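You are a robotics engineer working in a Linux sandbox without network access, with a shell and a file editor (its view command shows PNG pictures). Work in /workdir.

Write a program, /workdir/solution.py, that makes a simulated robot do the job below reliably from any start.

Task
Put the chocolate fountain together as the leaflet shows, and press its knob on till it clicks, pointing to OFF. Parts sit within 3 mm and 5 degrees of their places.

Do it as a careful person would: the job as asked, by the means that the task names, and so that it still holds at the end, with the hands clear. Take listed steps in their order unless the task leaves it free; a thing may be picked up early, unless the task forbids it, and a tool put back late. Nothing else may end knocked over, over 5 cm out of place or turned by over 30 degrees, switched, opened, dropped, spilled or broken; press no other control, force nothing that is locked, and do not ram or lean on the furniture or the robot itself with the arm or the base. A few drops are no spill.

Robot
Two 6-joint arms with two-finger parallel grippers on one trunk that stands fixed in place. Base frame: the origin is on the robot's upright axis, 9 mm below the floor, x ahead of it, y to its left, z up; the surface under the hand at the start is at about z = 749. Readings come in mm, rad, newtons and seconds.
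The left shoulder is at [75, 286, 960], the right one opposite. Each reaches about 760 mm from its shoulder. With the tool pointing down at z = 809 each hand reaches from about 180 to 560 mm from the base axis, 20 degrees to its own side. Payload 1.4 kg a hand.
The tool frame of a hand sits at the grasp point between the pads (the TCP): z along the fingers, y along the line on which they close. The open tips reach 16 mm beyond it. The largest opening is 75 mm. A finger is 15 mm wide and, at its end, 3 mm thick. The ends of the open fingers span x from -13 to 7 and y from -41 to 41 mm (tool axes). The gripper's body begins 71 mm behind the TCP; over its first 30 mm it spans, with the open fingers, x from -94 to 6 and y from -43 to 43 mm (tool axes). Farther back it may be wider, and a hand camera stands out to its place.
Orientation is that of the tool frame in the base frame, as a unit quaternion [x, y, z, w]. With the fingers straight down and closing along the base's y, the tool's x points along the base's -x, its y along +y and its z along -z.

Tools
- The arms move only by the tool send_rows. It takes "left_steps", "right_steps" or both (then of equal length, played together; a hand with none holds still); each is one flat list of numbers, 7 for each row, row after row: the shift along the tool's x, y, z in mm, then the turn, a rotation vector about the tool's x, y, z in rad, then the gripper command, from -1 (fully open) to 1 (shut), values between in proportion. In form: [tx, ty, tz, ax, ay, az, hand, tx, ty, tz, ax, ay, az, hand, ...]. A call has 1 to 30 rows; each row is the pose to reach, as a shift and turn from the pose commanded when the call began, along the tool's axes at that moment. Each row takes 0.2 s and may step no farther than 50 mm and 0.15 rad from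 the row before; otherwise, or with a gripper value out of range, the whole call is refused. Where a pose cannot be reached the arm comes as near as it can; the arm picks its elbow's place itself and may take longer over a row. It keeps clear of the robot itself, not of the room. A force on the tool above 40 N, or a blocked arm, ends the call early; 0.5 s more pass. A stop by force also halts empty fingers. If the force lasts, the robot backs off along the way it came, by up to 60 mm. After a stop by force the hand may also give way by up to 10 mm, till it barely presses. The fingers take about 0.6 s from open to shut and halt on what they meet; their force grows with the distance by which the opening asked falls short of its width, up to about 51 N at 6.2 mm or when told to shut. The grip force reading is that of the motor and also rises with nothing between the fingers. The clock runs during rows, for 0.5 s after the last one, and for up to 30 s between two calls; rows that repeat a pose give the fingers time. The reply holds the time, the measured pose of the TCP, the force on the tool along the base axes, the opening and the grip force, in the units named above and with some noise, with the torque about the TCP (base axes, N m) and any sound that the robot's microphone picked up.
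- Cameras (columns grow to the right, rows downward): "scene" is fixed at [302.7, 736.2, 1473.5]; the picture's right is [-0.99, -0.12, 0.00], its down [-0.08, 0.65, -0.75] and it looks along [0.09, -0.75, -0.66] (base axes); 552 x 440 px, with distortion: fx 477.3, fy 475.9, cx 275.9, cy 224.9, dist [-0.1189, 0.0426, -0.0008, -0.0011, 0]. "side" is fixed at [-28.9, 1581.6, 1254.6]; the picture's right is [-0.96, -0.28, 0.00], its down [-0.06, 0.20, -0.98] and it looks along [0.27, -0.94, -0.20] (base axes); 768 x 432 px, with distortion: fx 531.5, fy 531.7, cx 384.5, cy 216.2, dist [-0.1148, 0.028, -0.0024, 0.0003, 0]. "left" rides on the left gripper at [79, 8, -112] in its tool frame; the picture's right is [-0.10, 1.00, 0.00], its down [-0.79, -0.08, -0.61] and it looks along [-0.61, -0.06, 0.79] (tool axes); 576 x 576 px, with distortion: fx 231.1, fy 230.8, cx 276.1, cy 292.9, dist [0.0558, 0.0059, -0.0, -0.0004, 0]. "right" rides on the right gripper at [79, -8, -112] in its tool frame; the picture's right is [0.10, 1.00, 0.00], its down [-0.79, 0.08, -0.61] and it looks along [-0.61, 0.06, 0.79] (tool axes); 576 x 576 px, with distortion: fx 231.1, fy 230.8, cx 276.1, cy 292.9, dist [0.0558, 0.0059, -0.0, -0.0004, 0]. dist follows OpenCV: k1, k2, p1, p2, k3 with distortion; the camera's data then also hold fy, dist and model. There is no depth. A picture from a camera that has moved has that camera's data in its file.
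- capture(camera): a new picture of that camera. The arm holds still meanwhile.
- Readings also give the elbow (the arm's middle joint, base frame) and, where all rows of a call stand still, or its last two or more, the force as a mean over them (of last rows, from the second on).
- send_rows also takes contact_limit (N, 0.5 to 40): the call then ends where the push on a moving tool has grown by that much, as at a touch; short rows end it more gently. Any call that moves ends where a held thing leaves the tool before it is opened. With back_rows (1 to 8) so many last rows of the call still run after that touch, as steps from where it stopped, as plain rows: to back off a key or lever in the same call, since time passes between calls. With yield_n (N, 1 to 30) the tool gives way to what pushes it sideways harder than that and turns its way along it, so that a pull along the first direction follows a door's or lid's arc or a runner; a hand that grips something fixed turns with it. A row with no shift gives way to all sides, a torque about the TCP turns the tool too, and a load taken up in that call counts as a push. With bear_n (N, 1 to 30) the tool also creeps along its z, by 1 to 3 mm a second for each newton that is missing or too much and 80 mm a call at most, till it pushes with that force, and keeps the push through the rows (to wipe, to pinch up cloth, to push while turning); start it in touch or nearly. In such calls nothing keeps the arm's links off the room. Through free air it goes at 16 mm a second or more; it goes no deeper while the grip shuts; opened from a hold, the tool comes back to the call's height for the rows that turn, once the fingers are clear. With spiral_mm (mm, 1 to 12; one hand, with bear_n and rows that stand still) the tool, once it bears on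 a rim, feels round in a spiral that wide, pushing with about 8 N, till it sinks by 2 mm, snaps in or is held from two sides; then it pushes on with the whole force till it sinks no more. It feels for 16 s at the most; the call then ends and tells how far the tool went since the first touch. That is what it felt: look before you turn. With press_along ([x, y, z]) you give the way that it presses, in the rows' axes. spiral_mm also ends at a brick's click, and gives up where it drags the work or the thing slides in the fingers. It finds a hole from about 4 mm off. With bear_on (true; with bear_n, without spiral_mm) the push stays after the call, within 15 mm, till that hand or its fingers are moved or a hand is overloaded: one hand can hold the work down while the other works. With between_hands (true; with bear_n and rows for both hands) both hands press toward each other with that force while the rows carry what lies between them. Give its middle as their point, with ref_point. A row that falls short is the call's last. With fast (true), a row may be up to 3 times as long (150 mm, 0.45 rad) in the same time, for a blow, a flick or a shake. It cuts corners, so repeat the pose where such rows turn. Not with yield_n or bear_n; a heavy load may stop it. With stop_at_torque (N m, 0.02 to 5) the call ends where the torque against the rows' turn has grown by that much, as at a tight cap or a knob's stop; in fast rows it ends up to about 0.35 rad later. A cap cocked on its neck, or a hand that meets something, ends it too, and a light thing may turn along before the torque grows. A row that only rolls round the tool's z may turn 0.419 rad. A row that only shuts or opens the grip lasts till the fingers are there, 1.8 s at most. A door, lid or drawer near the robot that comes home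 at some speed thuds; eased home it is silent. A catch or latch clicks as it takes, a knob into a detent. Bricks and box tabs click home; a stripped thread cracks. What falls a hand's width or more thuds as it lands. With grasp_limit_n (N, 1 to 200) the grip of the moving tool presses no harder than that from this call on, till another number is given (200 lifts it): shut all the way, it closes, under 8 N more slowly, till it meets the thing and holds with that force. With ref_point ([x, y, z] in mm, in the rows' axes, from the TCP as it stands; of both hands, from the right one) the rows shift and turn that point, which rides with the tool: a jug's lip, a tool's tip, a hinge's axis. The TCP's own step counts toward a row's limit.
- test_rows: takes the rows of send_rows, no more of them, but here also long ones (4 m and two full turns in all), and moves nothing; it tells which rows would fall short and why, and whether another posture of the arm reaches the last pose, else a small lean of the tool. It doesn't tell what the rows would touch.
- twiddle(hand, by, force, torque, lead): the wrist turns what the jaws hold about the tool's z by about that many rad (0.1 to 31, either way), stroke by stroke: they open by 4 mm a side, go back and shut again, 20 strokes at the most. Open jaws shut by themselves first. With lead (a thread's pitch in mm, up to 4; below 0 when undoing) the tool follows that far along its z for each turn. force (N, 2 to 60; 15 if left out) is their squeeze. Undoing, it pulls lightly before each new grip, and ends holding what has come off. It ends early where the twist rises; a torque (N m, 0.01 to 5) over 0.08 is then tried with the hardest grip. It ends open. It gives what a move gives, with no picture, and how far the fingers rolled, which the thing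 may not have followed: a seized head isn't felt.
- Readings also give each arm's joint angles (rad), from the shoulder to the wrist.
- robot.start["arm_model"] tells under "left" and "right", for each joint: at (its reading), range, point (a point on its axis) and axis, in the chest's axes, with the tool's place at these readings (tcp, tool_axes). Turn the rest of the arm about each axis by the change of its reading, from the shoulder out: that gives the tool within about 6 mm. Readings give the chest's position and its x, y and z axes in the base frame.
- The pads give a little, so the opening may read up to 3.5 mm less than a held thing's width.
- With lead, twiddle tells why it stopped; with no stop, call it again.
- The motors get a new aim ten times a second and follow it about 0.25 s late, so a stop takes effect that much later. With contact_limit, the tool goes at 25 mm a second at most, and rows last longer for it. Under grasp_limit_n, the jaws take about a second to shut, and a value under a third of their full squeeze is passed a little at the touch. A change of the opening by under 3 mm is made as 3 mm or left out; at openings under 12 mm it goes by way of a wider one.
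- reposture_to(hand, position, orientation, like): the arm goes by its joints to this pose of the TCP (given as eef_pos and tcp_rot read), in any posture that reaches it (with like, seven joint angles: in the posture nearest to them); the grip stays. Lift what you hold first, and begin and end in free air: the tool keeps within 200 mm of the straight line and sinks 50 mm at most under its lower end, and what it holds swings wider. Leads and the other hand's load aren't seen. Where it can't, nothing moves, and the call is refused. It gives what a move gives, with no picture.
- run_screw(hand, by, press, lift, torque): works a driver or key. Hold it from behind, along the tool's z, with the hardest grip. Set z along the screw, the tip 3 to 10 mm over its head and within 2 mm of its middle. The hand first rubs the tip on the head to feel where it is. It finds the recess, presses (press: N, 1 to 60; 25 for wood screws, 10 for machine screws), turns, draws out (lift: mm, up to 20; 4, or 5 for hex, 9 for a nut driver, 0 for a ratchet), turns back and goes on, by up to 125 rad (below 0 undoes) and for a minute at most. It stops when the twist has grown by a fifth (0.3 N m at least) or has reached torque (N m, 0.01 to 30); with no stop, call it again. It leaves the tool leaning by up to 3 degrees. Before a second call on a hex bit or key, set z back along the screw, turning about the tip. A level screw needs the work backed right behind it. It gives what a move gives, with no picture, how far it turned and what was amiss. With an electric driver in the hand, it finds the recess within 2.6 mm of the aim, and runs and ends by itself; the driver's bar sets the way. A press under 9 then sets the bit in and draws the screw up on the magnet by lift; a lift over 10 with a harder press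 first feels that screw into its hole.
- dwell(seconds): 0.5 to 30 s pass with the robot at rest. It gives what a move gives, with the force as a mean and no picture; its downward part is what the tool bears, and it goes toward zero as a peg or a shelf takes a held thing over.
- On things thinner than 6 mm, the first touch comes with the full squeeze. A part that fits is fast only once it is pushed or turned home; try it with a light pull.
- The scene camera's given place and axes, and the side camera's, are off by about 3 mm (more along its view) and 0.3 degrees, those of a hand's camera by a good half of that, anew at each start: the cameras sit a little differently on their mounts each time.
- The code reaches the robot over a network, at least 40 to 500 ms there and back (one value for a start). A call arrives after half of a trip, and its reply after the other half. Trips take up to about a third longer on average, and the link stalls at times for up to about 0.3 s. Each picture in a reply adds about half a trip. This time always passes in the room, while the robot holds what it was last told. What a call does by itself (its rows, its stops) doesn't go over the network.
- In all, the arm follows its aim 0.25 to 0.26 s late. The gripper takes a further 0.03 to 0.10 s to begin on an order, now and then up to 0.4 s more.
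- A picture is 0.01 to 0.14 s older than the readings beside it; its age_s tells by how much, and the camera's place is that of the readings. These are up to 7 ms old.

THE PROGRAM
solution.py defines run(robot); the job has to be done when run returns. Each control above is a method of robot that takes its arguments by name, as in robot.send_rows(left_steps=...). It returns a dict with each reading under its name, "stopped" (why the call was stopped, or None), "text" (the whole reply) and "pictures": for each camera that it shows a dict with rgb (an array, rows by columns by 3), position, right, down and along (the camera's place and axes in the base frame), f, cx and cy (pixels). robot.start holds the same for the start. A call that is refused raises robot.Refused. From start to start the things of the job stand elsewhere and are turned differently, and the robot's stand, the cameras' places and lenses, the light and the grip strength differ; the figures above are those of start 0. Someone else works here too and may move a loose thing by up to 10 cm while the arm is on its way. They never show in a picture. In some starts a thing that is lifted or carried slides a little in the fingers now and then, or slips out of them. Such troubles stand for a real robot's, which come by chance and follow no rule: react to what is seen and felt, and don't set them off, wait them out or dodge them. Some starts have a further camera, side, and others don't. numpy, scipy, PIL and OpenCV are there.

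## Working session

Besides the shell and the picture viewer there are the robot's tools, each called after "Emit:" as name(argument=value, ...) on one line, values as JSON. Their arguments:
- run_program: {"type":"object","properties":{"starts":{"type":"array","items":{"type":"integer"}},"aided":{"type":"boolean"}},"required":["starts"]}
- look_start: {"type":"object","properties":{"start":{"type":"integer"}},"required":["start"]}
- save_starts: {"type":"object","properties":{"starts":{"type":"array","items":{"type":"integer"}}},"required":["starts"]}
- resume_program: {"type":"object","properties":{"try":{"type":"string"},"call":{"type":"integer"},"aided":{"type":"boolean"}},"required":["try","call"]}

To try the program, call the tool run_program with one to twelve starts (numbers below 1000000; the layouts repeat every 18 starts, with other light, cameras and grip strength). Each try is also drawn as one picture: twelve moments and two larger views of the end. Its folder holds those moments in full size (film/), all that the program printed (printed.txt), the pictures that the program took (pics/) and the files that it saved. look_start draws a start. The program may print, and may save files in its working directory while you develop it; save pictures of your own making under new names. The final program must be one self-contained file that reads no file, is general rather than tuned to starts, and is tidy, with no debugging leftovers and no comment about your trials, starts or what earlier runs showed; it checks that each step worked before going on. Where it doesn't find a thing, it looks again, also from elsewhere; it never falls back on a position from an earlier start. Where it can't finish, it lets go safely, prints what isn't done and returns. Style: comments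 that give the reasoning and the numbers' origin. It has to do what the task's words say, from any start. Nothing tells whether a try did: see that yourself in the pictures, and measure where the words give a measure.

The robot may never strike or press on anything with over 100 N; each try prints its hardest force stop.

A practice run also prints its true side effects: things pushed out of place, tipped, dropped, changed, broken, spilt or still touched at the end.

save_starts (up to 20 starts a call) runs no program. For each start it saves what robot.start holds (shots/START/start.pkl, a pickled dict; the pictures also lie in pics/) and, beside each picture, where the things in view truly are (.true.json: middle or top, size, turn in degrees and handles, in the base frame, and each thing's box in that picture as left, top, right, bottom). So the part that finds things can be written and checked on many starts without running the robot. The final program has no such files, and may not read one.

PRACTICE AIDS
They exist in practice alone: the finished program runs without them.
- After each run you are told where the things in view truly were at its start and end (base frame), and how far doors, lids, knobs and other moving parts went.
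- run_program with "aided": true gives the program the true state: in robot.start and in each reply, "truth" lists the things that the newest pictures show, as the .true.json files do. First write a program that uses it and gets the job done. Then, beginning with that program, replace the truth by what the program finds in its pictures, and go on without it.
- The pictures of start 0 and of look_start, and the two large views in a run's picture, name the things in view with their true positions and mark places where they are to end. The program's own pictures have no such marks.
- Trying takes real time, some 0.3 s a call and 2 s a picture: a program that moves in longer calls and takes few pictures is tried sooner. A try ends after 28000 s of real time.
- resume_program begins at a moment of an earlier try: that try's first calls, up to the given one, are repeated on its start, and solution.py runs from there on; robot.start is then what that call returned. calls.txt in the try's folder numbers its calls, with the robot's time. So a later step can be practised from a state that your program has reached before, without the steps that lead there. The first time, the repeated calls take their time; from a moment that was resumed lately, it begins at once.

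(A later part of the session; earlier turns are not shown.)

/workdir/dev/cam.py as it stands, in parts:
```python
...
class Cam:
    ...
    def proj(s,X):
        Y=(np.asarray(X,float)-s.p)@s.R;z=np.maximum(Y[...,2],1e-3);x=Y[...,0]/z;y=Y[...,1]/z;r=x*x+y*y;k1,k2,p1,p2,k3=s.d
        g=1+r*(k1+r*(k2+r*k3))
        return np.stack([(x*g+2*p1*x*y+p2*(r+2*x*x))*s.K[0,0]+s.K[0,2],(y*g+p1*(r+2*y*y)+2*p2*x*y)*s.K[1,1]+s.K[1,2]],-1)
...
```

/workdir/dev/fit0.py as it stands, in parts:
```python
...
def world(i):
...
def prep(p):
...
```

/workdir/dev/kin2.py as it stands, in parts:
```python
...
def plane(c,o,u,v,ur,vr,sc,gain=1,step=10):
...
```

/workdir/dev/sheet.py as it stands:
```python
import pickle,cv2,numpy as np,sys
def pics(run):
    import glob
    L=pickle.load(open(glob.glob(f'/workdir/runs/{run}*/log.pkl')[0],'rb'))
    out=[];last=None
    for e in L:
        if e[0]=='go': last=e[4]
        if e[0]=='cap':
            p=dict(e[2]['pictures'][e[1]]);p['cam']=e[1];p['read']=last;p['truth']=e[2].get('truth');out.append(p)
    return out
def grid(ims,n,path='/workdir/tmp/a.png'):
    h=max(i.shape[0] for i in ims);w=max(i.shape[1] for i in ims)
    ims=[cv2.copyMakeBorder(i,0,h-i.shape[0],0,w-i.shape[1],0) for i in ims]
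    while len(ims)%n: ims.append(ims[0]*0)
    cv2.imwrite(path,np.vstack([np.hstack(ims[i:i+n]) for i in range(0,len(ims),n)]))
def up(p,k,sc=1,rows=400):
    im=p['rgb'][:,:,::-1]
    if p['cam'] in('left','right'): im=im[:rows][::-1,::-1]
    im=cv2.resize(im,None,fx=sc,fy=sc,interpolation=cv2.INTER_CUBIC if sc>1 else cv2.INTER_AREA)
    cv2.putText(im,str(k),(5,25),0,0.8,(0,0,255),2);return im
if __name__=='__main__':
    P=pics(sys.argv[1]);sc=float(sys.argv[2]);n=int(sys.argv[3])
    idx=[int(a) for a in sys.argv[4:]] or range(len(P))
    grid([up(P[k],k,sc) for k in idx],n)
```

```bash
cd /workdir && cat dev/kin1.py dev/kin2.py dev/kin3.py; cat tmp/tab.py; python3 tmp/tab.py
```

```text
from fit0 import *
def frames(side,q):
    a=q[1];b=a+q[2]-0.2402;c=a+q[2]+q[3];Z=rz(q[0]);dr=lambda a:Z@[np.sin(a),0,np.cos(a)]
    p0=ROOT[side];p1=p0+Z@[20,0,0];p2=p1+264*dr(a);p3=p2+252.24*dr(b);p4=p3+74*dr(c);p,R=fk(side,q)
    return [p0,p1,p2,p3,p4,p4],[Z[:,2],Z[:,1],Z[:,1],Z[:,1],(Z@ry(c))[:,0],R[:,2]],p,R
def grav(side,q):
    P,A,p,R=frames(side,q)
    ms=[(1,1.47,(P[1]+P[2])/2),(2,0.98,(P[2]+P[3])/2),(3,0.47,P[4]-A[4]*55),(4,0.4,P[4]+R[:,2]*5),(5,0.7,P[4]+R[:,2]*75)]
    return np.array([sum(A[j]@np.cross(c-P[j],[0,0,-9.81*m]) for k,m,c in ms if k>=j)/1000 for j in range(6)])
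if __name__=='__main__':
  Dt=pickle.load(open('/workdir/tmp/poses004.pkl','rb'))
  for side in('left','right'):
    d=[e for e in Dt if e[0]==side]
    for name,sig in [('offs',[.05]*6+[.003]*3+[1.5]*3+[1e-6]*6+[1e-6]*6),('offs+tool',[.05]*6+[.05]*3+[10]*3+[1e-6]*6+[1e-6]*6),('offs+comp',[.05]*6+[.003]*3+[1.5]*3+[1e-6]*6+[.02]*6),('offs+base',[.05]*6+[.003]*3+[1.5]*3+[.02]*3+[10]*3+[1e-6]*6),('offs+tool+comp',[.05]*6+[.05]*3+[10]*3+[1e-6]*6+[.02]*6),('offs+base+comp',[.05]*6+[.003]*3+[1.5]*3+[.02]*3+[10]*3+[.02]*6),('all',[.05]*6+[.05]*3+[10]*3+[.02]*3+[10]*3+[.02]*6)]:
        sig=np.array(sig)
        def res(x):
            x=x*sig;o=[]
            for _,rd,p0,R0,p1,R1,cov in d:
                q=canon(side,rd[side+'_joint angles']);p,R=fk(side,q);p=np.array(rd[side+'_eef_pos']);q=ik(side,p,R)
                cp=R.T@(p0-p);cR=R.T@R0
                pt,Rt=fk(side,q+x[:6]+x[18:24]*grav(side,q));B=rv(x[12:15])
                P=B@(pt+Rt@(cp+x[9:12])-ROOT[side])+ROOT[side]+x[15:18];Rr=B@Rt@rv(x[6:9])@cR
                a=np.array([0,-60,200.])
                o.append(np.r_[np.degrees(Rt.T@lg(R1@Rr.T)),p1+R1@a-P-Rr@a])
            return np.array(o)
        s=least_squares(lambda x:np.r_[(res(x)/([.1]*3+[.4]*3)).ravel(),x],np.zeros(24))
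        print(side,name,res(s.x).std(0),'\n    ',(s.x*sig)[sig>1e-5])
from kin1 import *
def calib0():
    Dt=pickle.load(open('/workdir/tmp/poses004.pkl','rb'));out={}
    for side in('left','right'):
        d=[e for e in Dt if e[0]==side];sig=np.array([.05]*6+[.003]*3+[1.5]*3+[.02]*3+[10]*3+[.01]*6)
        def model(x,rd,p0,R0,side=side):
            q=canon(side,rd[side+'_joint angles']);p,R=fk(side,q);p=np.array(rd[side+'_eef_pos']);q=ik(side,p,R)
            cp=R.T@(p0-p);cR=R.T@R0
            pt,Rt=fk(side,q+x[:6]+x[18:24]*grav(side,q));B=rv(x[12:15])
            T=lambda v:B@(v-ROOT[side])+ROOT[side]+x[15:18]
            return T(pt+Rt@(cp+x[9:12])),B@Rt@rv(x[6:9])@cR,T(pt),B@Rt
        def res(x):
            o=[]
            for _,rd,p0,R0,p1,R1,cov in d:
                P,Rr,_,Rt=model(x*sig,rd,p0,R0);a=np.array([0,-60,200.]);o.append(np.r_[np.degrees(Rt.T@lg(R1@Rr.T)),p1+R1@a-P-Rr@a])
            return np.array(o)
        x=least_squares(lambda x:np.r_[(res(x)/([.1]*3+[.4]*3)).ravel(),x],np.zeros(24)).x*sig
        out[side]=lambda rd,p0=np.zeros(3),R0=np.eye(3),x=x,model=model:model(x,rd,p0,R0)
    return out
def plane(c,o,u,v,ur,vr,sc,gain=1,step=10):
    a=np.arange(ur[0],ur[1],1/sc);b=np.arange(vr[0],vr[1],1/sc)
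    uv=c.proj(o+a[None,:,None]*u+b[:,None,None]*v).astype(np.float32)
    im=cv2.remap(np.ascontiguousarray(c.rgb[:,:,::-1]),uv[...,0],uv[...,1],cv2.INTER_CUBIC);im=(255*(im/255.)**(1/gain)).astype(np.uint8)
    for x in range(int(np.ceil(ur[0]/step))*step,ur[1],step):
        for y in range(int(np.ceil(vr[0]/step))*step,vr[1],step): cv2.circle(im,(int((x-ur[0])*sc),int((y-vr[0])*sc)),2 if x%(5*step)==0 and y%(5*step)==0 else 1,(0,0,255) if x==0 or y==0 else (255,255,0),-1)
        if x%(2*step)==0: cv2.putText(im,str(x),(int((x-ur[0])*sc)-10,12),0,.4,(255,0,255))
    for y in range(int(np.ceil(vr[0]/2/step))*2*step,vr[1],2*step): cv2.putText(im,str(y),(0,int((y-vr[0])*sc)+4),0,.4,(255,0,255))
    return im
if __name__=='__main__':
    M=calib0();P=pics('005');ims=[]
    for k,o,u,ur in[(0,[0,-40,0],0,(-110,120)),(4,[5,0,0],1,(-90,90)),(7,[-70,0,0],1,(-90,90))]:
        c=prep(P[k]);c.p,c.R,_,_=M['right'](P[k]['read'],c.p0,c.R0);_,_,p,R=M['left'](P[k]['read'])
        print(R.T@(c.p-p))
        ims.append(plane(c,p+R@o,R[:,u],R[:,2],ur,(-260,30),3,1.8))
    grid([np.hstack(ims)],1)
    Dt=pickle.load(open('/workdir/tmp/poses004.pkl','rb'));P=pics('004');W=world(0);e=(W['panel']-W['base'])/120;t=np.cross([0,0,1],e);ims=[];Z=np.array([0,0,1.]);B=W['base']+[-.25,-.3,0]
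    C={}
    for k in range(22): c=prep(P[k]);c.p,c.R=Dt[k][4:6];C[k]=c
    for k in(4,16,18): ims.append(plane(C[k],B+[0,0,40],t,e,(-50,50),(65,170),5))
    for k,o,ur,vr,sc in[(11,B,(-100,100),(-140,20),2.5),(7,W['knob'],(-25,25),(-35,12),10),(21,W['basin'],(-100,100),(-80,60),2.5)]:
        u=np.cross(o-C[k].p,Z);u/=np.linalg.norm(u);ims.append(plane(C[k],o,u,-Z,ur,vr,sc,1.4));print(C[k].p-o)
    grid(ims,3,'/workdir/tmp/b.png')
from kin1 import *
import kin1
exec(open('/workdir/src/a_geometry.py').read())
Dt=pickle.load(open('/workdir/tmp/poses004.pkl','rb'))
for side in('left','right'):
  d=[e for e in Dt if e[0]==side];sig=np.array([.05]*6+[.003]*3+[1.5]*3+[.02]*3+[10]*3+[.01]*3)
  for var in 'ab':
    def res(x):
        x=x*sig;o=[];G=pose(ROOT[side]+x[15:18],rv(x[12:15]))@pose(-ROOT[side])
        for _,rd,p0,R0,p1,R1,cov in d:
            q=canon(side,rd[side+'_joint angles']);T=forward(side,q);T[:3,3]=rd[side+'_eef_pos'];Cm=inverse(T)@pose(p0,R0)
            dq=x[:6]+np.r_[0,x[18:21],0,0]*grav(side,q)
            Tt=G@forward(side,backward(side,T)+dq) if var=='b' else forward(side,backward(side,G@T)+dq)
            Cc=Tt@pose(x[9:12])@Cm@pose(R=rv(x[6:9]));a=np.array([0,-60,200.])
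            o.append(np.r_[np.degrees(Tt[:3,:3].T@lg(R1@Cc[:3,:3].T)),rz(-q[0])@(p1+R1@a-apply(Cc,a))])
        return np.array(o)
    s=least_squares(lambda x:np.r_[(res(x)/([.1]*3+[.4]*3)).ravel(),x],np.zeros(21))
    print(side,var,res(s.x).std(0),[round(float(v),4) for v in s.x*sig])
  if side=='left': print(res(s.x).T.round(2))
  Ms=[inverse(pose(e[1][side+'_eef_pos'],forward(side,canon(side,e[1][side+'_joint angles']))[:3,:3]))@pose(e[2],e[3]) for e in d]
  print('mount',np.mean([m[:3,3] for m in Ms],0),np.std([m[:3,3] for m in Ms],0),[round(float(v),5) for v in np.mean([lg(m[:3,:3]) for m in Ms],0)])
import json,glob,pickle,numpy as np
short={'fountain base':'base','fountain basin':'basin','long column tube':'tL','medium column tube':'tM','short column tube':'tS','large fountain tier':'TL','medium fountain tier':'TM','small fountain tier':'TS','fountain crown':'cr','fountain auger':'aug','fountain knob':'knob'}
sizes={}
for i in range(18):
    th={}
    for f in glob.glob(f'shots/{i}/pics/*.true.json'):
        for t in json.load(open(f))['things']: th[t['name']]=t
    s=pickle.load(open(f'shots/{i}/start.pkl','rb'))
    print(i,'z',th['fountain base']['foot_top_z'][0],'byaw',th['fountain base']['yaw'],'kyaw',th['fountain knob']['yaw'],' '.join(f"{short[n]}({th[n]['centre'][0]:.0f},{th[n]['centre'][1]:.0f})" for n in short if n in th))
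    print('     L',s['left_eef_pos'],s['left_tcp_rot'],'R',s['right_eef_pos'],s['right_tcp_rot'])
    for n,t in th.items(): sizes.setdefault(n,set()).add(tuple(t.get('size',[])))
for n in sizes: print(n,sizes[n])
0 z 749.0 byaw -95.0 kyaw -71.0 base(359,-74) basin(361,191) tL(202,-81) tM(278,-194) tS(540,-43) TL(242,-351) TM(470,-423) TS(541,68) cr(540,-148) aug(414,-263) knob(253,42)
     L [265.2, 68.4, 1004.5] [0.007, 1.0, 0.001, 0.006] R [315.6, -234.7, 1003.2] [-0.003, 1.0, 0.006, -0.002]
1 z 736.0 byaw -99.0 kyaw 4.0 base(479,-224) basin(369,45) tL(524,-45) tM(570,-545) tS(361,-355) TL(274,-520) TM(445,-470) TS(578,56) cr(446,-358) aug(573,-391) knob(300,-178)
     L [316.6, 347.6, 989.9] [-0.004, 1.0, 0.003, -0.009] R [156.7, -535.5, 989.2] [0.004, 1.0, -0.003, -0.003]
2 z 730.0 byaw 99.0 kyaw -67.0 base(418,-2) basin(293,198) tL(492,156) tM(367,-144) tS(600,-10) TL(372,-357) TM(527,-219) TS(512,269) cr(584,137) aug(686,-250) knob(294,-187)
     L [248.1, 115.6, 1031.2] [0.005, 1.0, 0.001, 0.003] R [297.2, -147.0, 984.3] [-0.005, 1.0, 0.004, -0.004]
3 z 744.0 byaw -78.0 kyaw 126.0 base(370,138) basin(304,326) tL(538,194) tM(558,17) tS(319,-76) TL(339,-257) TM(426,-44) TS(515,366) cr(702,-62) aug(609,-85) knob(244,-22)
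     L [296.3, 147.5, 1025.3] [0.007, 1.0, -0.006, -0.002] R [254.7, -94.5, 997.8] [-0.009, 1.0, -0.001, 0.0]
4 z 735.0 byaw -95.0 kyaw -65.0 base(420,-133) basin(298,133) tL(551,-296) tM(341,-257) tS(239,-201) TL(220,-414) TM(402,-382) TS(530,80) cr(487,-518) aug(531,-373) knob(243,-109)
     L [268.7, -10.2, 991.3] [0.008, 1.0, -0.004, -0.004] R [261.8, -295.0, 1016.7] [-0.001, 1.0, 0.005, 0.0]
5 z 739.0 byaw 92.0 kyaw 94.0 base(516,-112) basin(386,105) tL(446,-327) tM(345,-292) tS(583,-246) TL(342,-441) TM(502,-462) TS(589,86) cr(310,-91) aug(644,-390) knob(362,-196)
     L [270.9, -4.2, 996.6] [0.008, 1.0, -0.002, 0.001] R [174.5, -526.6, 993.1] [0.006, 1.0, -0.001, 0.001]
6 z 743.0 byaw -56.0 kyaw -159.0 base(428,249) basin(265,370) tL(649,206) tM(330,91) tS(574,360) TL(565,-128) TM(543,73) TS(366,535) cr(449,440) aug(686,30) knob(406,24)
     L [328.2, 335.7, 996.9] [0.009, 1.0, -0.005, 0.002] R [396.8, -303.7, 882.2] [-0.002, 1.0, -0.002, 0.0]
7 z 748.0 byaw -86.0 kyaw -61.0 base(449,13) basin(438,329) tL(580,146) tM(668,40) tS(625,-96) TL(317,-235) TM(504,-227) TS(581,245) cr(677,161) aug(642,-259) knob(481,156)
     L [244.1, 484.6, 999.9] [-0.006, 1.0, 0.005, -0.003] R [261.1, -77.2, 1001.6] [-0.008, 1.0, -0.003, 0.001]
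8 z 736.0 byaw -106.0 kyaw 66.0 base(452,-126) basin(461,135) tL(589,53) tM(256,-174) tS(281,-53) TL(276,-327) TM(470,-451) TS(632,179) cr(582,-304) aug(471,-286) knob(307,101)
     L [290.0, 415.5, 987.5] [-0.004, 1.0, 0.003, -0.01] R [333.8, -208.8, 989.8] [-0.002, 1.0, 0.005, -0.002]
9 z 737.0 byaw 103.0 kyaw 158.0 base(539,88) basin(306,259) tL(557,248) tM(377,36) tS(368,-77) TL(380,-231) TM(669,-220) TS(551,371) cr(552,-67) aug(694,-66) knob(307,44)
     L [299.7, 150.2, 991.9] [0.003, 1.0, 0.005, 0.002] R [260.1, -83.3, 1021.8] [-0.008, 1.0, -0.005, 0.003]
10 z 734.0 byaw -93.0 kyaw -47.0 base(374,-3) basin(328,257) tL(514,162) tM(334,-164) tS(541,-41) TL(235,-315) TM(446,-315) TS(498,259) cr(542,-157) aug(579,-287) knob(204,-6)
     L [265.9, 64.0, 988.6] [0.006, 1.0, 0.002, 0.005] R [280.5, -180.9, 1022.2] [-0.003, 1.0, 0.003, -0.003]
11 z 745.0 byaw -105.0 kyaw -32.0 base(406,-58) basin(341,164) tL(554,-194) tM(247,-241) tS(608,-23) TL(245,-387) TM(397,-430) TS(566,147) cr(536,-326) aug(645,-296) knob(254,29)
     L [271.2, 26.1, 1002.1] [0.006, 1.0, -0.001, 0.005] R [267.0, -199.5, 1032.2] [-0.003, 1.0, 0.005, -0.002]
12 z 748.0 byaw -98.0 kyaw 155.0 base(411,-176) basin(351,62) tL(567,-310) tM(583,-137) tS(216,-360) TL(254,-499) TM(514,-465) TS(511,-1) cr(309,-346) aug(456,-334) knob(252,-174)
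     L [306.4, 300.7, 1026.4] [0.008, 1.0, 0.005, 0.002] R [243.1, -308.9, 1029.3] [-0.009, 1.0, 0.003, 0.002]
13 z 741.0 byaw 79.0 kyaw -156.0 base(526,-215) basin(400,88) tL(542,-65) tM(359,-192) tS(286,-233) TL(314,-433) TM(445,-551) TS(631,21) cr(459,-354) aug(625,-413) knob(621,-78)
     L [308.7, 373.8, 994.9] [-0.005, 1.0, -0.001, -0.008] R [293.1, -265.1, 996.0] [-0.001, 1.0, 0.002, -0.001]
14 z 747.0 byaw -86.0 kyaw 107.0 base(365,-21) basin(290,208) tL(465,166) tM(345,-185) tS(526,74) TL(345,-332) TM(489,-264) TS(469,285) cr(572,-17) aug(588,-207) knob(467,-142)
     L [269.6, 453.0, 998.2] [-0.004, 1.0, 0.005, -0.003] R [309.0, -123.0, 1001.5] [-0.009, 1.0, -0.001, 0.002]
15 z 734.0 byaw -82.0 kyaw -96.0 base(393,-201) basin(396,72) tL(610,-19) tM(473,-372) tS(595,-176) TL(273,-470) TM(506,-490) TS(609,97) cr(571,-252) aug(652,-391) knob(231,-139)
     L [268.9, -21.6, 990.6] [0.007, 1.0, -0.004, -0.003] R [260.3, -296.4, 988.3] [-0.003, 1.0, 0.005, 0.0]
16 z 737.0 byaw 89.0 kyaw -40.0 base(486,-25) basin(336,170) tL(508,148) tM(307,-217) tS(554,-221) TL(316,-338) TM(507,-393) TS(558,267) cr(710,-286) aug(613,-342) knob(266,-16)
     L [264.5, 71.9, 991.9] [0.005, 1.0, 0.004, 0.004] R [325.8, -221.5, 991.5] [-0.002, 1.0, 0.006, -0.001]
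17 z 736.0 byaw -79.0 kyaw 136.0 base(467,114) basin(353,318) tL(641,202) tM(315,66) tS(492,-47) TL(402,-210) TM(587,-146) TS(549,299) cr(648,-8) aug(741,-19) knob(375,-55)
     L [296.9, 152.0, 990.3] [0.002, 1.0, -0.006, 0.0] R [312.3, -116.7, 989.8] [-0.007, 1.0, -0.002, 0.003]
fountain base {(160.0, 240.0, 129.0)}
fountain basin {(186.0, 186.0, 40.0)}
long column tube {(42.0, 42.0, 100.0)}
large fountain tier {(132.0, 132.0, 36.0)}
medium column tube {(42.0, 42.0, 76.0)}
medium fountain tier {(106.0, 106.0, 32.0)}
short column tube {(42.0, 42.0, 60.0)}
small fountain tier {(80.0, 80.0, 28.0)}
fountain crown {(56.0, 56.0, 36.0)}
fountain auger {(24.0, 23.0, 192.0)}
fountain knob {(32.0, 32.0, 24.0)}
drying peg {(60.0, 60.0, 36.0)}
green plug {(15.0, 15.0, 52.0)}
green lead {()}
orange lead {()}
orange plug {(15.0, 15.0, 52.0)}
fountain leaflet {(420.0, 193.0, 265.0)}
```

View /workdir/start0/pics/000_scene.png

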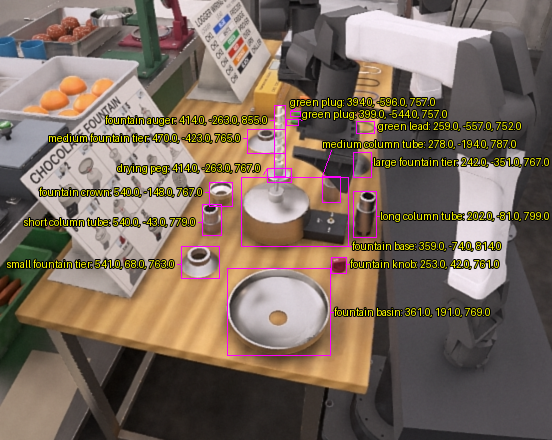

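```bash
cd /workdir && python3 dev/sheet.py 004 0.7 4 0 2 4 6 8 10 12 14 16 18 20 21; ls runs/004_start0 runs/004_start0/pics | head -30; cat shots/0/pics/*scene*.true.json | head -60; cat dev/base0.py | head -80
```

```text
runs/004_start0:
calls.txt
film
film.png
log.pkl
pics
printed.txt
solution.py

runs/004_start0/pics:
000_left.json
000_left.png
000_right.json
000_right.png
000_scene.json
000_scene.png
000_side.json
000_side.png
004_left.json
004_left.png
006_left.json
006_left.png
008_left.json
008_left.png
011_left.json
011_left.png
013_left.json
013_left.png
016_left.json
016_left.png
{"time_s": 0.0, "things": [{"name": "fountain base", "centre": [359.0, -74.0, 814.0], "size": [160.0, 240.0, 129.0], "yaw": -95.0, "tilt": 0, "foot_top_z": [749.0, 878.0], "box": [241, 177, 348, 246]}, {"name": "fountain basin", "centre": [361.0, 191.0, 769.0], "size": [186.0, 186.0, 40.0], "yaw": -26.0, "tilt": 0, "foot_top_z": [749.0, 789.0], "box": [227, 268, 330, 355]}, {"name": "long column tube", "centre": [202.0, -81.0, 799.0], "size": [42.0, 42.0, 100.0], "yaw": -100.0, "tilt": 0, "foot_top_z": [749.0, 849.0], "box": [353, 191, 376, 237]}, {"name": "large fountain tier", "centre": [242.0, -351.0, 767.0], "size": [132.0, 132.0, 36.0], "yaw": -88.0, "tilt": 0, "foot_top_z": [749.0, 785.0], "box": [353, 152, 371, 177]}, {"name": "medium column tube", "centre": [278.0, -194.0, 787.0], "size": [42.0, 42.0, 76.0], "yaw": -151.0, "tilt": 0, "foot_top_z": [749.0, 825.0], "box": [322, 176, 340, 202]}, {"name": "medium fountain tier", "centre": [470.0, -423.0, 765.0], "size": [106.0, 106.0, 32.0], "yaw": 55.0, "tilt": 0, "foot_top_z": [749.0, 781.0], "box": [247, 129, 285, 153]}, {"name": "short column tube", "centre": [540.0, -43.0, 779.0], "size": [42.0, 42.0, 60.0], "yaw": -142.0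, "tilt": 0, "foot_top_z": [749.0, 809.0], "box": [202, 204, 221, 235]}, {"name": "small fountain tier", "centre": [541.0, 68.0, 763.0], "size": [80.0, 80.0, 28.0], "yaw": -15.0, "tilt": 0, "foot_top_z": [749.0, 777.0], "box": [181, 246, 219, 278]}, {"name": "fountain crown", "centre": [540.0, -148.0, 767.0], "size": [56.0, 56.0, 36.0], "yaw": 36.0, "tilt": 0, "foot_top_z": [749.0, 785.0], "box": [209, 182, 232, 206]}, {"name": "fountain auger", "centre": [414.0, -263.0, 855.0], "size": [24.0, 23.0, 192.0], "yaw": -59.0, "tilt": 0, "foot_top_z": [759.0, 951.0], "box": [274, 105, 285, 176]}, {"name": "fountain knob", "centre": [253.0, 42.0, 761.0], "size": [32.0, 32.0, 24.0], "yaw": -71.0, "tilt": 0, "foot_top_z": [749.0, 773.0], "box": [331, 257, 346, 273]}, {"name": "drying peg", "centre": [414.0, -263.0, 767.0], "size": [60.0, 60.0, 36.0], "yaw": -59.0, "tilt": 0, "foot_top_z": [749.0, 785.0], "box": [267, 168, 291, 182]}, {"name": "green plug", "centre": [399.0, -544.0, 757.0], "size": [15.0, 15.0, 52.0], "yaw": -95.0, "tilt": 90, "foot_top_z": [749.0, 764.0], "box": [286, 119, 298, 125]}, {"name": "green lead", "centre": [259.0, -557.0, 752.0], "corners": [[168.0, -531.0, 751.0], [167.0, -570.0, 751.0], [370.0, -594.0, 757.0], [375.0, -542.0, 757.0]], "top_z": 757.0, "box": [356, 121, 374, 133]}, {"name": "green plug", "centre": [394.0, -596.0, 757.0], "size": [15.0, 15.0, 52.0], "yaw": -95.0, "tilt": 90, "foot_top_z": [749.0, 764.0], "box": [290, 111, 300, 116]}]}import numpy as np, cv2, pickle, time
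from scipy.spatial.transform import Rotation as Rot
np.set_printoptions(precision=3,suppress=True,linewidth=170)
def rv(v): return Rot.from_rotvec(v).as_matrix()
def lg(R): return Rot.from_matrix(R).as_rotvec()
def rx(a): c,s=np.cos(a),np.sin(a); return np.array([[1,0,0],[0,c,-s],[0,s,c]])
def ry(a): c,s=np.cos(a),np.sin(a); return np.array([[c,0,s],[0,1,0],[-s,0,c]])
def rz(a): c,s=np.cos(a),np.sin(a); return np.array([[c,-s,0],[s,c,0],[0,0,1]])
D=np.radians
def ori(yaw,pitch,roll=0): return rz(D(yaw))@ry(np.pi-D(pitch))@rz(D(roll))
ROOT={'left':np.array([60.,300,960]),'right':np.array([60.,-300,960])}
LO=np.array([-2.5,-1.536,0.035,-1.536,-1.536,-2.059]);HI=np.array([2.5,2.059,3.054,1.536,1.536,2.059])
def canon(side,j):
    s=-1 if side=='left' else 1
    return np.array([s*j[0],j[1],j[3],j[4],s*(j[5]-np.pi/2),s*j[6]])
def fk(side,q):
    a=q[1];b=a+q[2]-0.2402;c=a+q[2]+q[3]
    r=20+264*np.sin(a)+252.24*np.sin(b)+74*np.sin(c);z=264*np.cos(a)+252.24*np.cos(b)+74*np.cos(c)
    R=rz(q[0])@ry(c)@rx(q[4])@rz(q[5])
    return ROOT[side]+[r*np.cos(q[0]),r*np.sin(q[0]),z]+R@[44,0,166.3],R
def ik(side,p,R):
    W=p-R@[44,0,166.3]-ROOT[side]
    y=np.arctan2(W[1],W[0]);M=rz(-y)@R
    c=np.arctan2(M[0,2],M[2,2]);c=(c+np.pi/2)%(2*np.pi)-np.pi/2
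    a5=-np.arcsin(np.clip(M[1,2],-1,1));a6=np.arctan2(M[1,0],M[1,1])
    r=np.hypot(W[0],W[1])-20-74*np.sin(c);z=W[2]-74*np.cos(c)
    k=(r*r+z*z-264**2-252.24**2)/(2*264*252.24)
    if abs(k)>1: return None
    e=np.arccos(k);a=np.arctan2(r,z)-np.arctan2(252.24*np.sin(e),264+252.24*k)
    return np.array([y,a,e+0.2402,c-a-e-0.2402,a5,a6])
def okq(q,m=0.03): return q is not None and (q>LO+m).all() and (q<HI-m).all() and q[2]>0.45
LOG=[]
class Arm:
    def __init__(s,robot,side):
        s.r=robot; s.side=side; s.last=robot.start
        s.p=np.array(s.last[side+'_eef_pos']); s.R=Rot.from_quat(s.last[side+'_tcp_rot']).as_matrix(); s.g=-1
    def read(s):
        return np.array(s.last[s.side+'_eef_pos']),Rot.from_quat(s.last[s.side+'_tcp_rot']).as_matrix()
    def q(s): return canon(s.side,s.last[s.side+'_joint angles'])
    def send(s,poses,quiet=False,**kw):
        for i in range(0,len(poses),30):
            ch=poses[i:i+30]
            rows=[list(s.R.T@(p-s.p))+list(lg(s.R.T@R))+[s.g] for p,R in ch]
            s.last=s.r.send_rows(**{s.side+'_steps':[float(x) for r in rows for x in r]},**kw)
            s.p,s.R=ch[-1]
            LOG.append(('go',s.side,s.p,s.R,s.last,ch,kw))
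            a,b=s.read()
            extra=[l for l in s.last['text'].split('\n') if not l.startswith(('left_','right_','chest','clock')) and 'joints allow' not in l]
            if not quiet or extra: print(s.side,'cmd',s.p.round(1),'err',(a-s.p).round(1),np.degrees(lg(b@s.R.T)).round(1),'F',s.last[s.side+'_wrist_force'],'gap',s.last[s.side+'_finger_gap'],s.last[s.side+'_finger_force'],'t',s.last['clock'],s.last['stopped'],extra)
            if 'out of reach' in s.last['text']: s.sync();return s.last
        return s.last
    def sync(s):
        s.p,s.R=s.read()
        try: s.last=s.r.reposture_to(hand=s.side,position=list(s.p),orientation=list(Rot.from_matrix(s.R).as_quat()),like=s.last[s.side+'_joint angles'])
        except s.r.Refused as e: print('refused',e)
    def go(s,p=None,R=None,g=None,step=30,hold=1,**kw):
        p=s.p if p is None else np.array(p,float); R=s.R if R is None else R
        if g is not None: s.g=g
        d=p-s.p; w=lg(s.R.T@R)
        n=int(max(1,np.ceil(np.linalg.norm(d)/step),np.ceil(np.linalg.norm(w)/0.12)))
        poses=[(s.p+d*k/n,s.R@rv(w*k/n)) for k in list(range(1,n+1))+[n]*hold]
        for a,b in poses:
            if not okq(ik(s.side,a,b),0.0): print('UNREACH',s.side,p,a,ik(s.side,a,b)); return None
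        return s.send(poses,**kw)
    def goq(s,q,hold=1,**kw):
        q0=ik(s.side,s.p,s.R);n=1
        while True:
            poses=[fk(s.side,q0+(q-q0)*k/n) for k in range(n+1)]
            if all(np.linalg.norm(a[0]-b[0])<35 and np.linalg.norm(lg(a[1].T@b[1]))<0.12 for a,b in zip(poses,poses[1:])):break
            n+=1
        return s.send(poses[1:]+poses[-1:]*hold,**kw)
def cap(robot,c):
    r=robot.capture(camera=c); LOG.append(('cap',c,r)); return r
def save(): pickle.dump(LOG,open('log.pkl','wb'))
def az(side,p): return np.degrees(np.arctan2(p[1]-ROOT[side][1],p[0]-ROOT[side][0]))
def truth(r): return {t['name']:t for t in r['truth']}

def look(robot,A,t,dist,pitch,ang=15,roll=0,yaw=None):
    t=np.array(t,float)
    R=ori(az(A.side,t) if yaw is None else yaw,pitch,roll)
```

View /workdir/tmp/a.png

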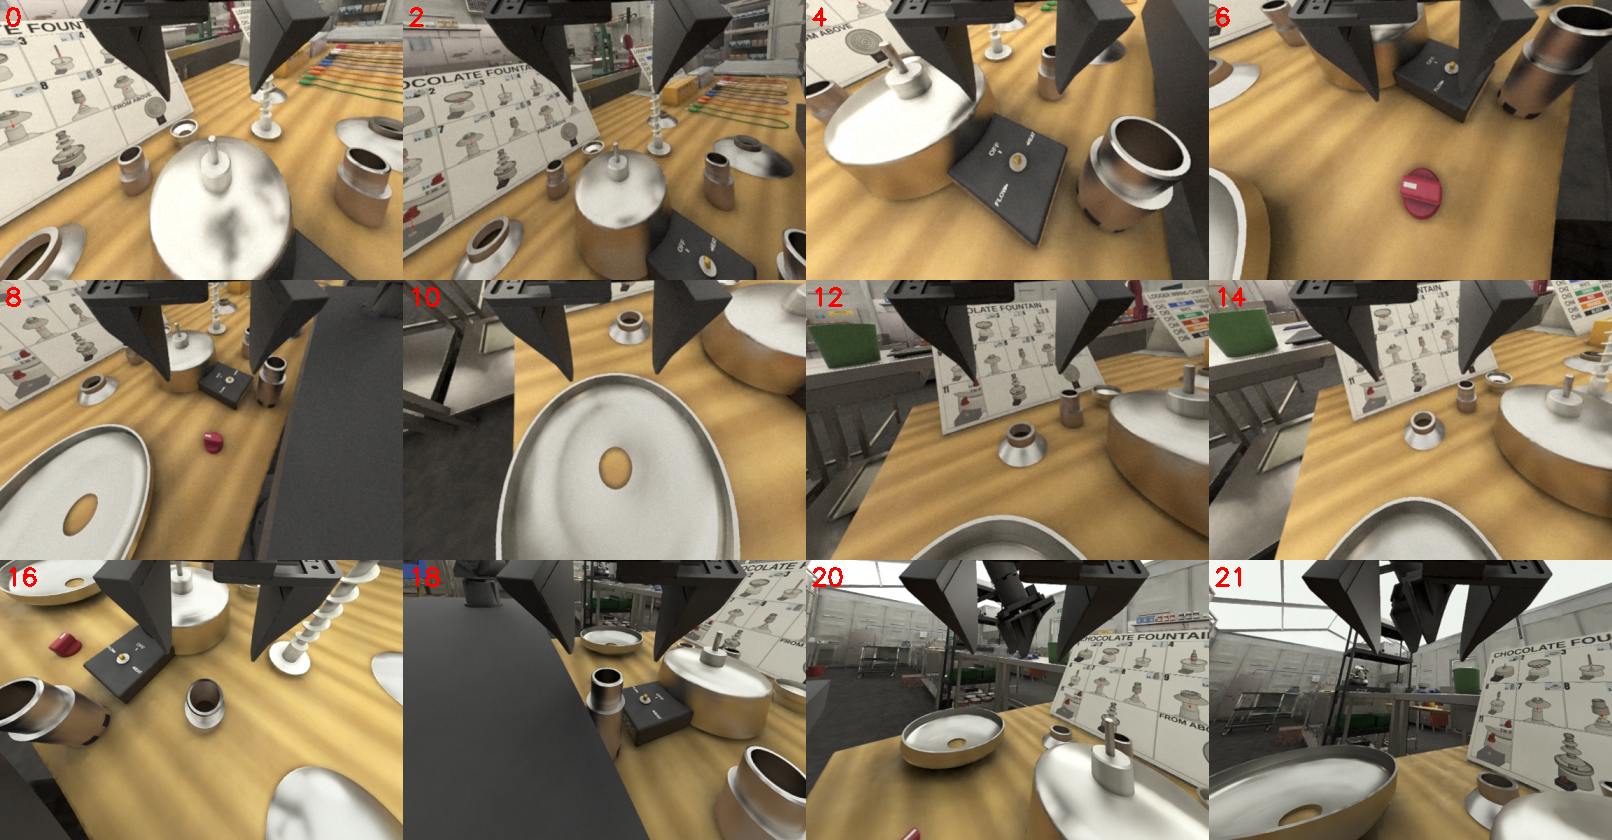

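```bash
cd /workdir && cat > tmp/v.py <<'EOF'
import sys;sys.path.insert(0,'/workdir/dev')
from kin2 import *
Dt=pickle.load(open('/workdir/tmp/poses004.pkl','rb'));P=pics('004');W=world(0);Z=np.array([0,0,1.]);ims=[]
o=W['peg'];cs=[]
for k in range(22):
    c=prep(P[k]);c.p,c.R=Dt[k][4:6]
    uv=c.proj(np.array([o,o+200*Z]));print(k,(c.p-o).round(),uv.round().ravel())
    cs.append(c)
for k in(0,2,15,16,17,19):
    c=cs[k];u=np.cross(o-c.p,Z);u/=np.linalg.norm(u);ims.append(plane(c,o,u,-Z,(-35,35),(-215,15),3.6,1.0))
grid(ims,6)
EOF
python3 tmp/v.py; ls runs/003_start0/pics | head -40
```

```text
0 [-108.  283.  247.] [196. 211. 194. 346.]
1 [-134.  317.  147.] [167. 116. 202. 282.]
2 [-178.  366.  282.] [210. 185. 219. 290.]
3 [-193.  282.  266.] [293. 293. 313. 412.]
4 [-177.  250.  190.] [300. 321. 333. 502.]
5 [-202.  349.  246.] [269. 366. 275. 514.]
6 [-176.  314.  164.] [264. 402. 270. 670.]
7 [-245.  416.  119.] [261. 297. 269. 398.]
8 [-232.  393.  287.] [266. 327. 271. 427.]
9 [-127.  475.  303.] [  53.  333. -100.  492.]
10 [-73. 453. 215.] [ -34.  364. -632.  811.]
11 [-233.  519.  139.] [ 44. 267.  43. 387.]
12 [-94. 431. 195.] [-27. 207. -45. 382.]
13 [-16. 393. 103.] [-202.  245. -273.  566.]
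14 [-91. 433. 257.] [ 25. 232. -29. 380.]
15 [-222.  -81.  218.] [371. 315. 496. 575.]
16 [-177.   43.  227.] [165. 257. -49. 508.]
17 [-264.   86.  304.] [   5.   94. -595.  134.]
18 [-285.   54.  196.] [ -240.   -50. -1130.   369.]
19 [-289.   31.  205.] [   8.  133. -186.  374.]
20 [-209.  118.  194.] [-107142. -100743.   -4983.      33.]
21 [-130.  205.  116.] [-1.198e+27 -5.065e+26 -1.382e+27  5.145e+26]
000_left.json
000_left.png
000_right.json
000_right.png
000_scene.json
000_scene.png
000_side.json
000_side.png
003_right.json
003_right.png
006_right.json
006_right.png
008_right.json
008_right.png
011_right.json
011_right.png
013_right.json
013_right.png
016_right.json
016_right.png
018_right.json
018_right.png
020_right.json
020_right.png
021_scene.json
021_scene.png
```

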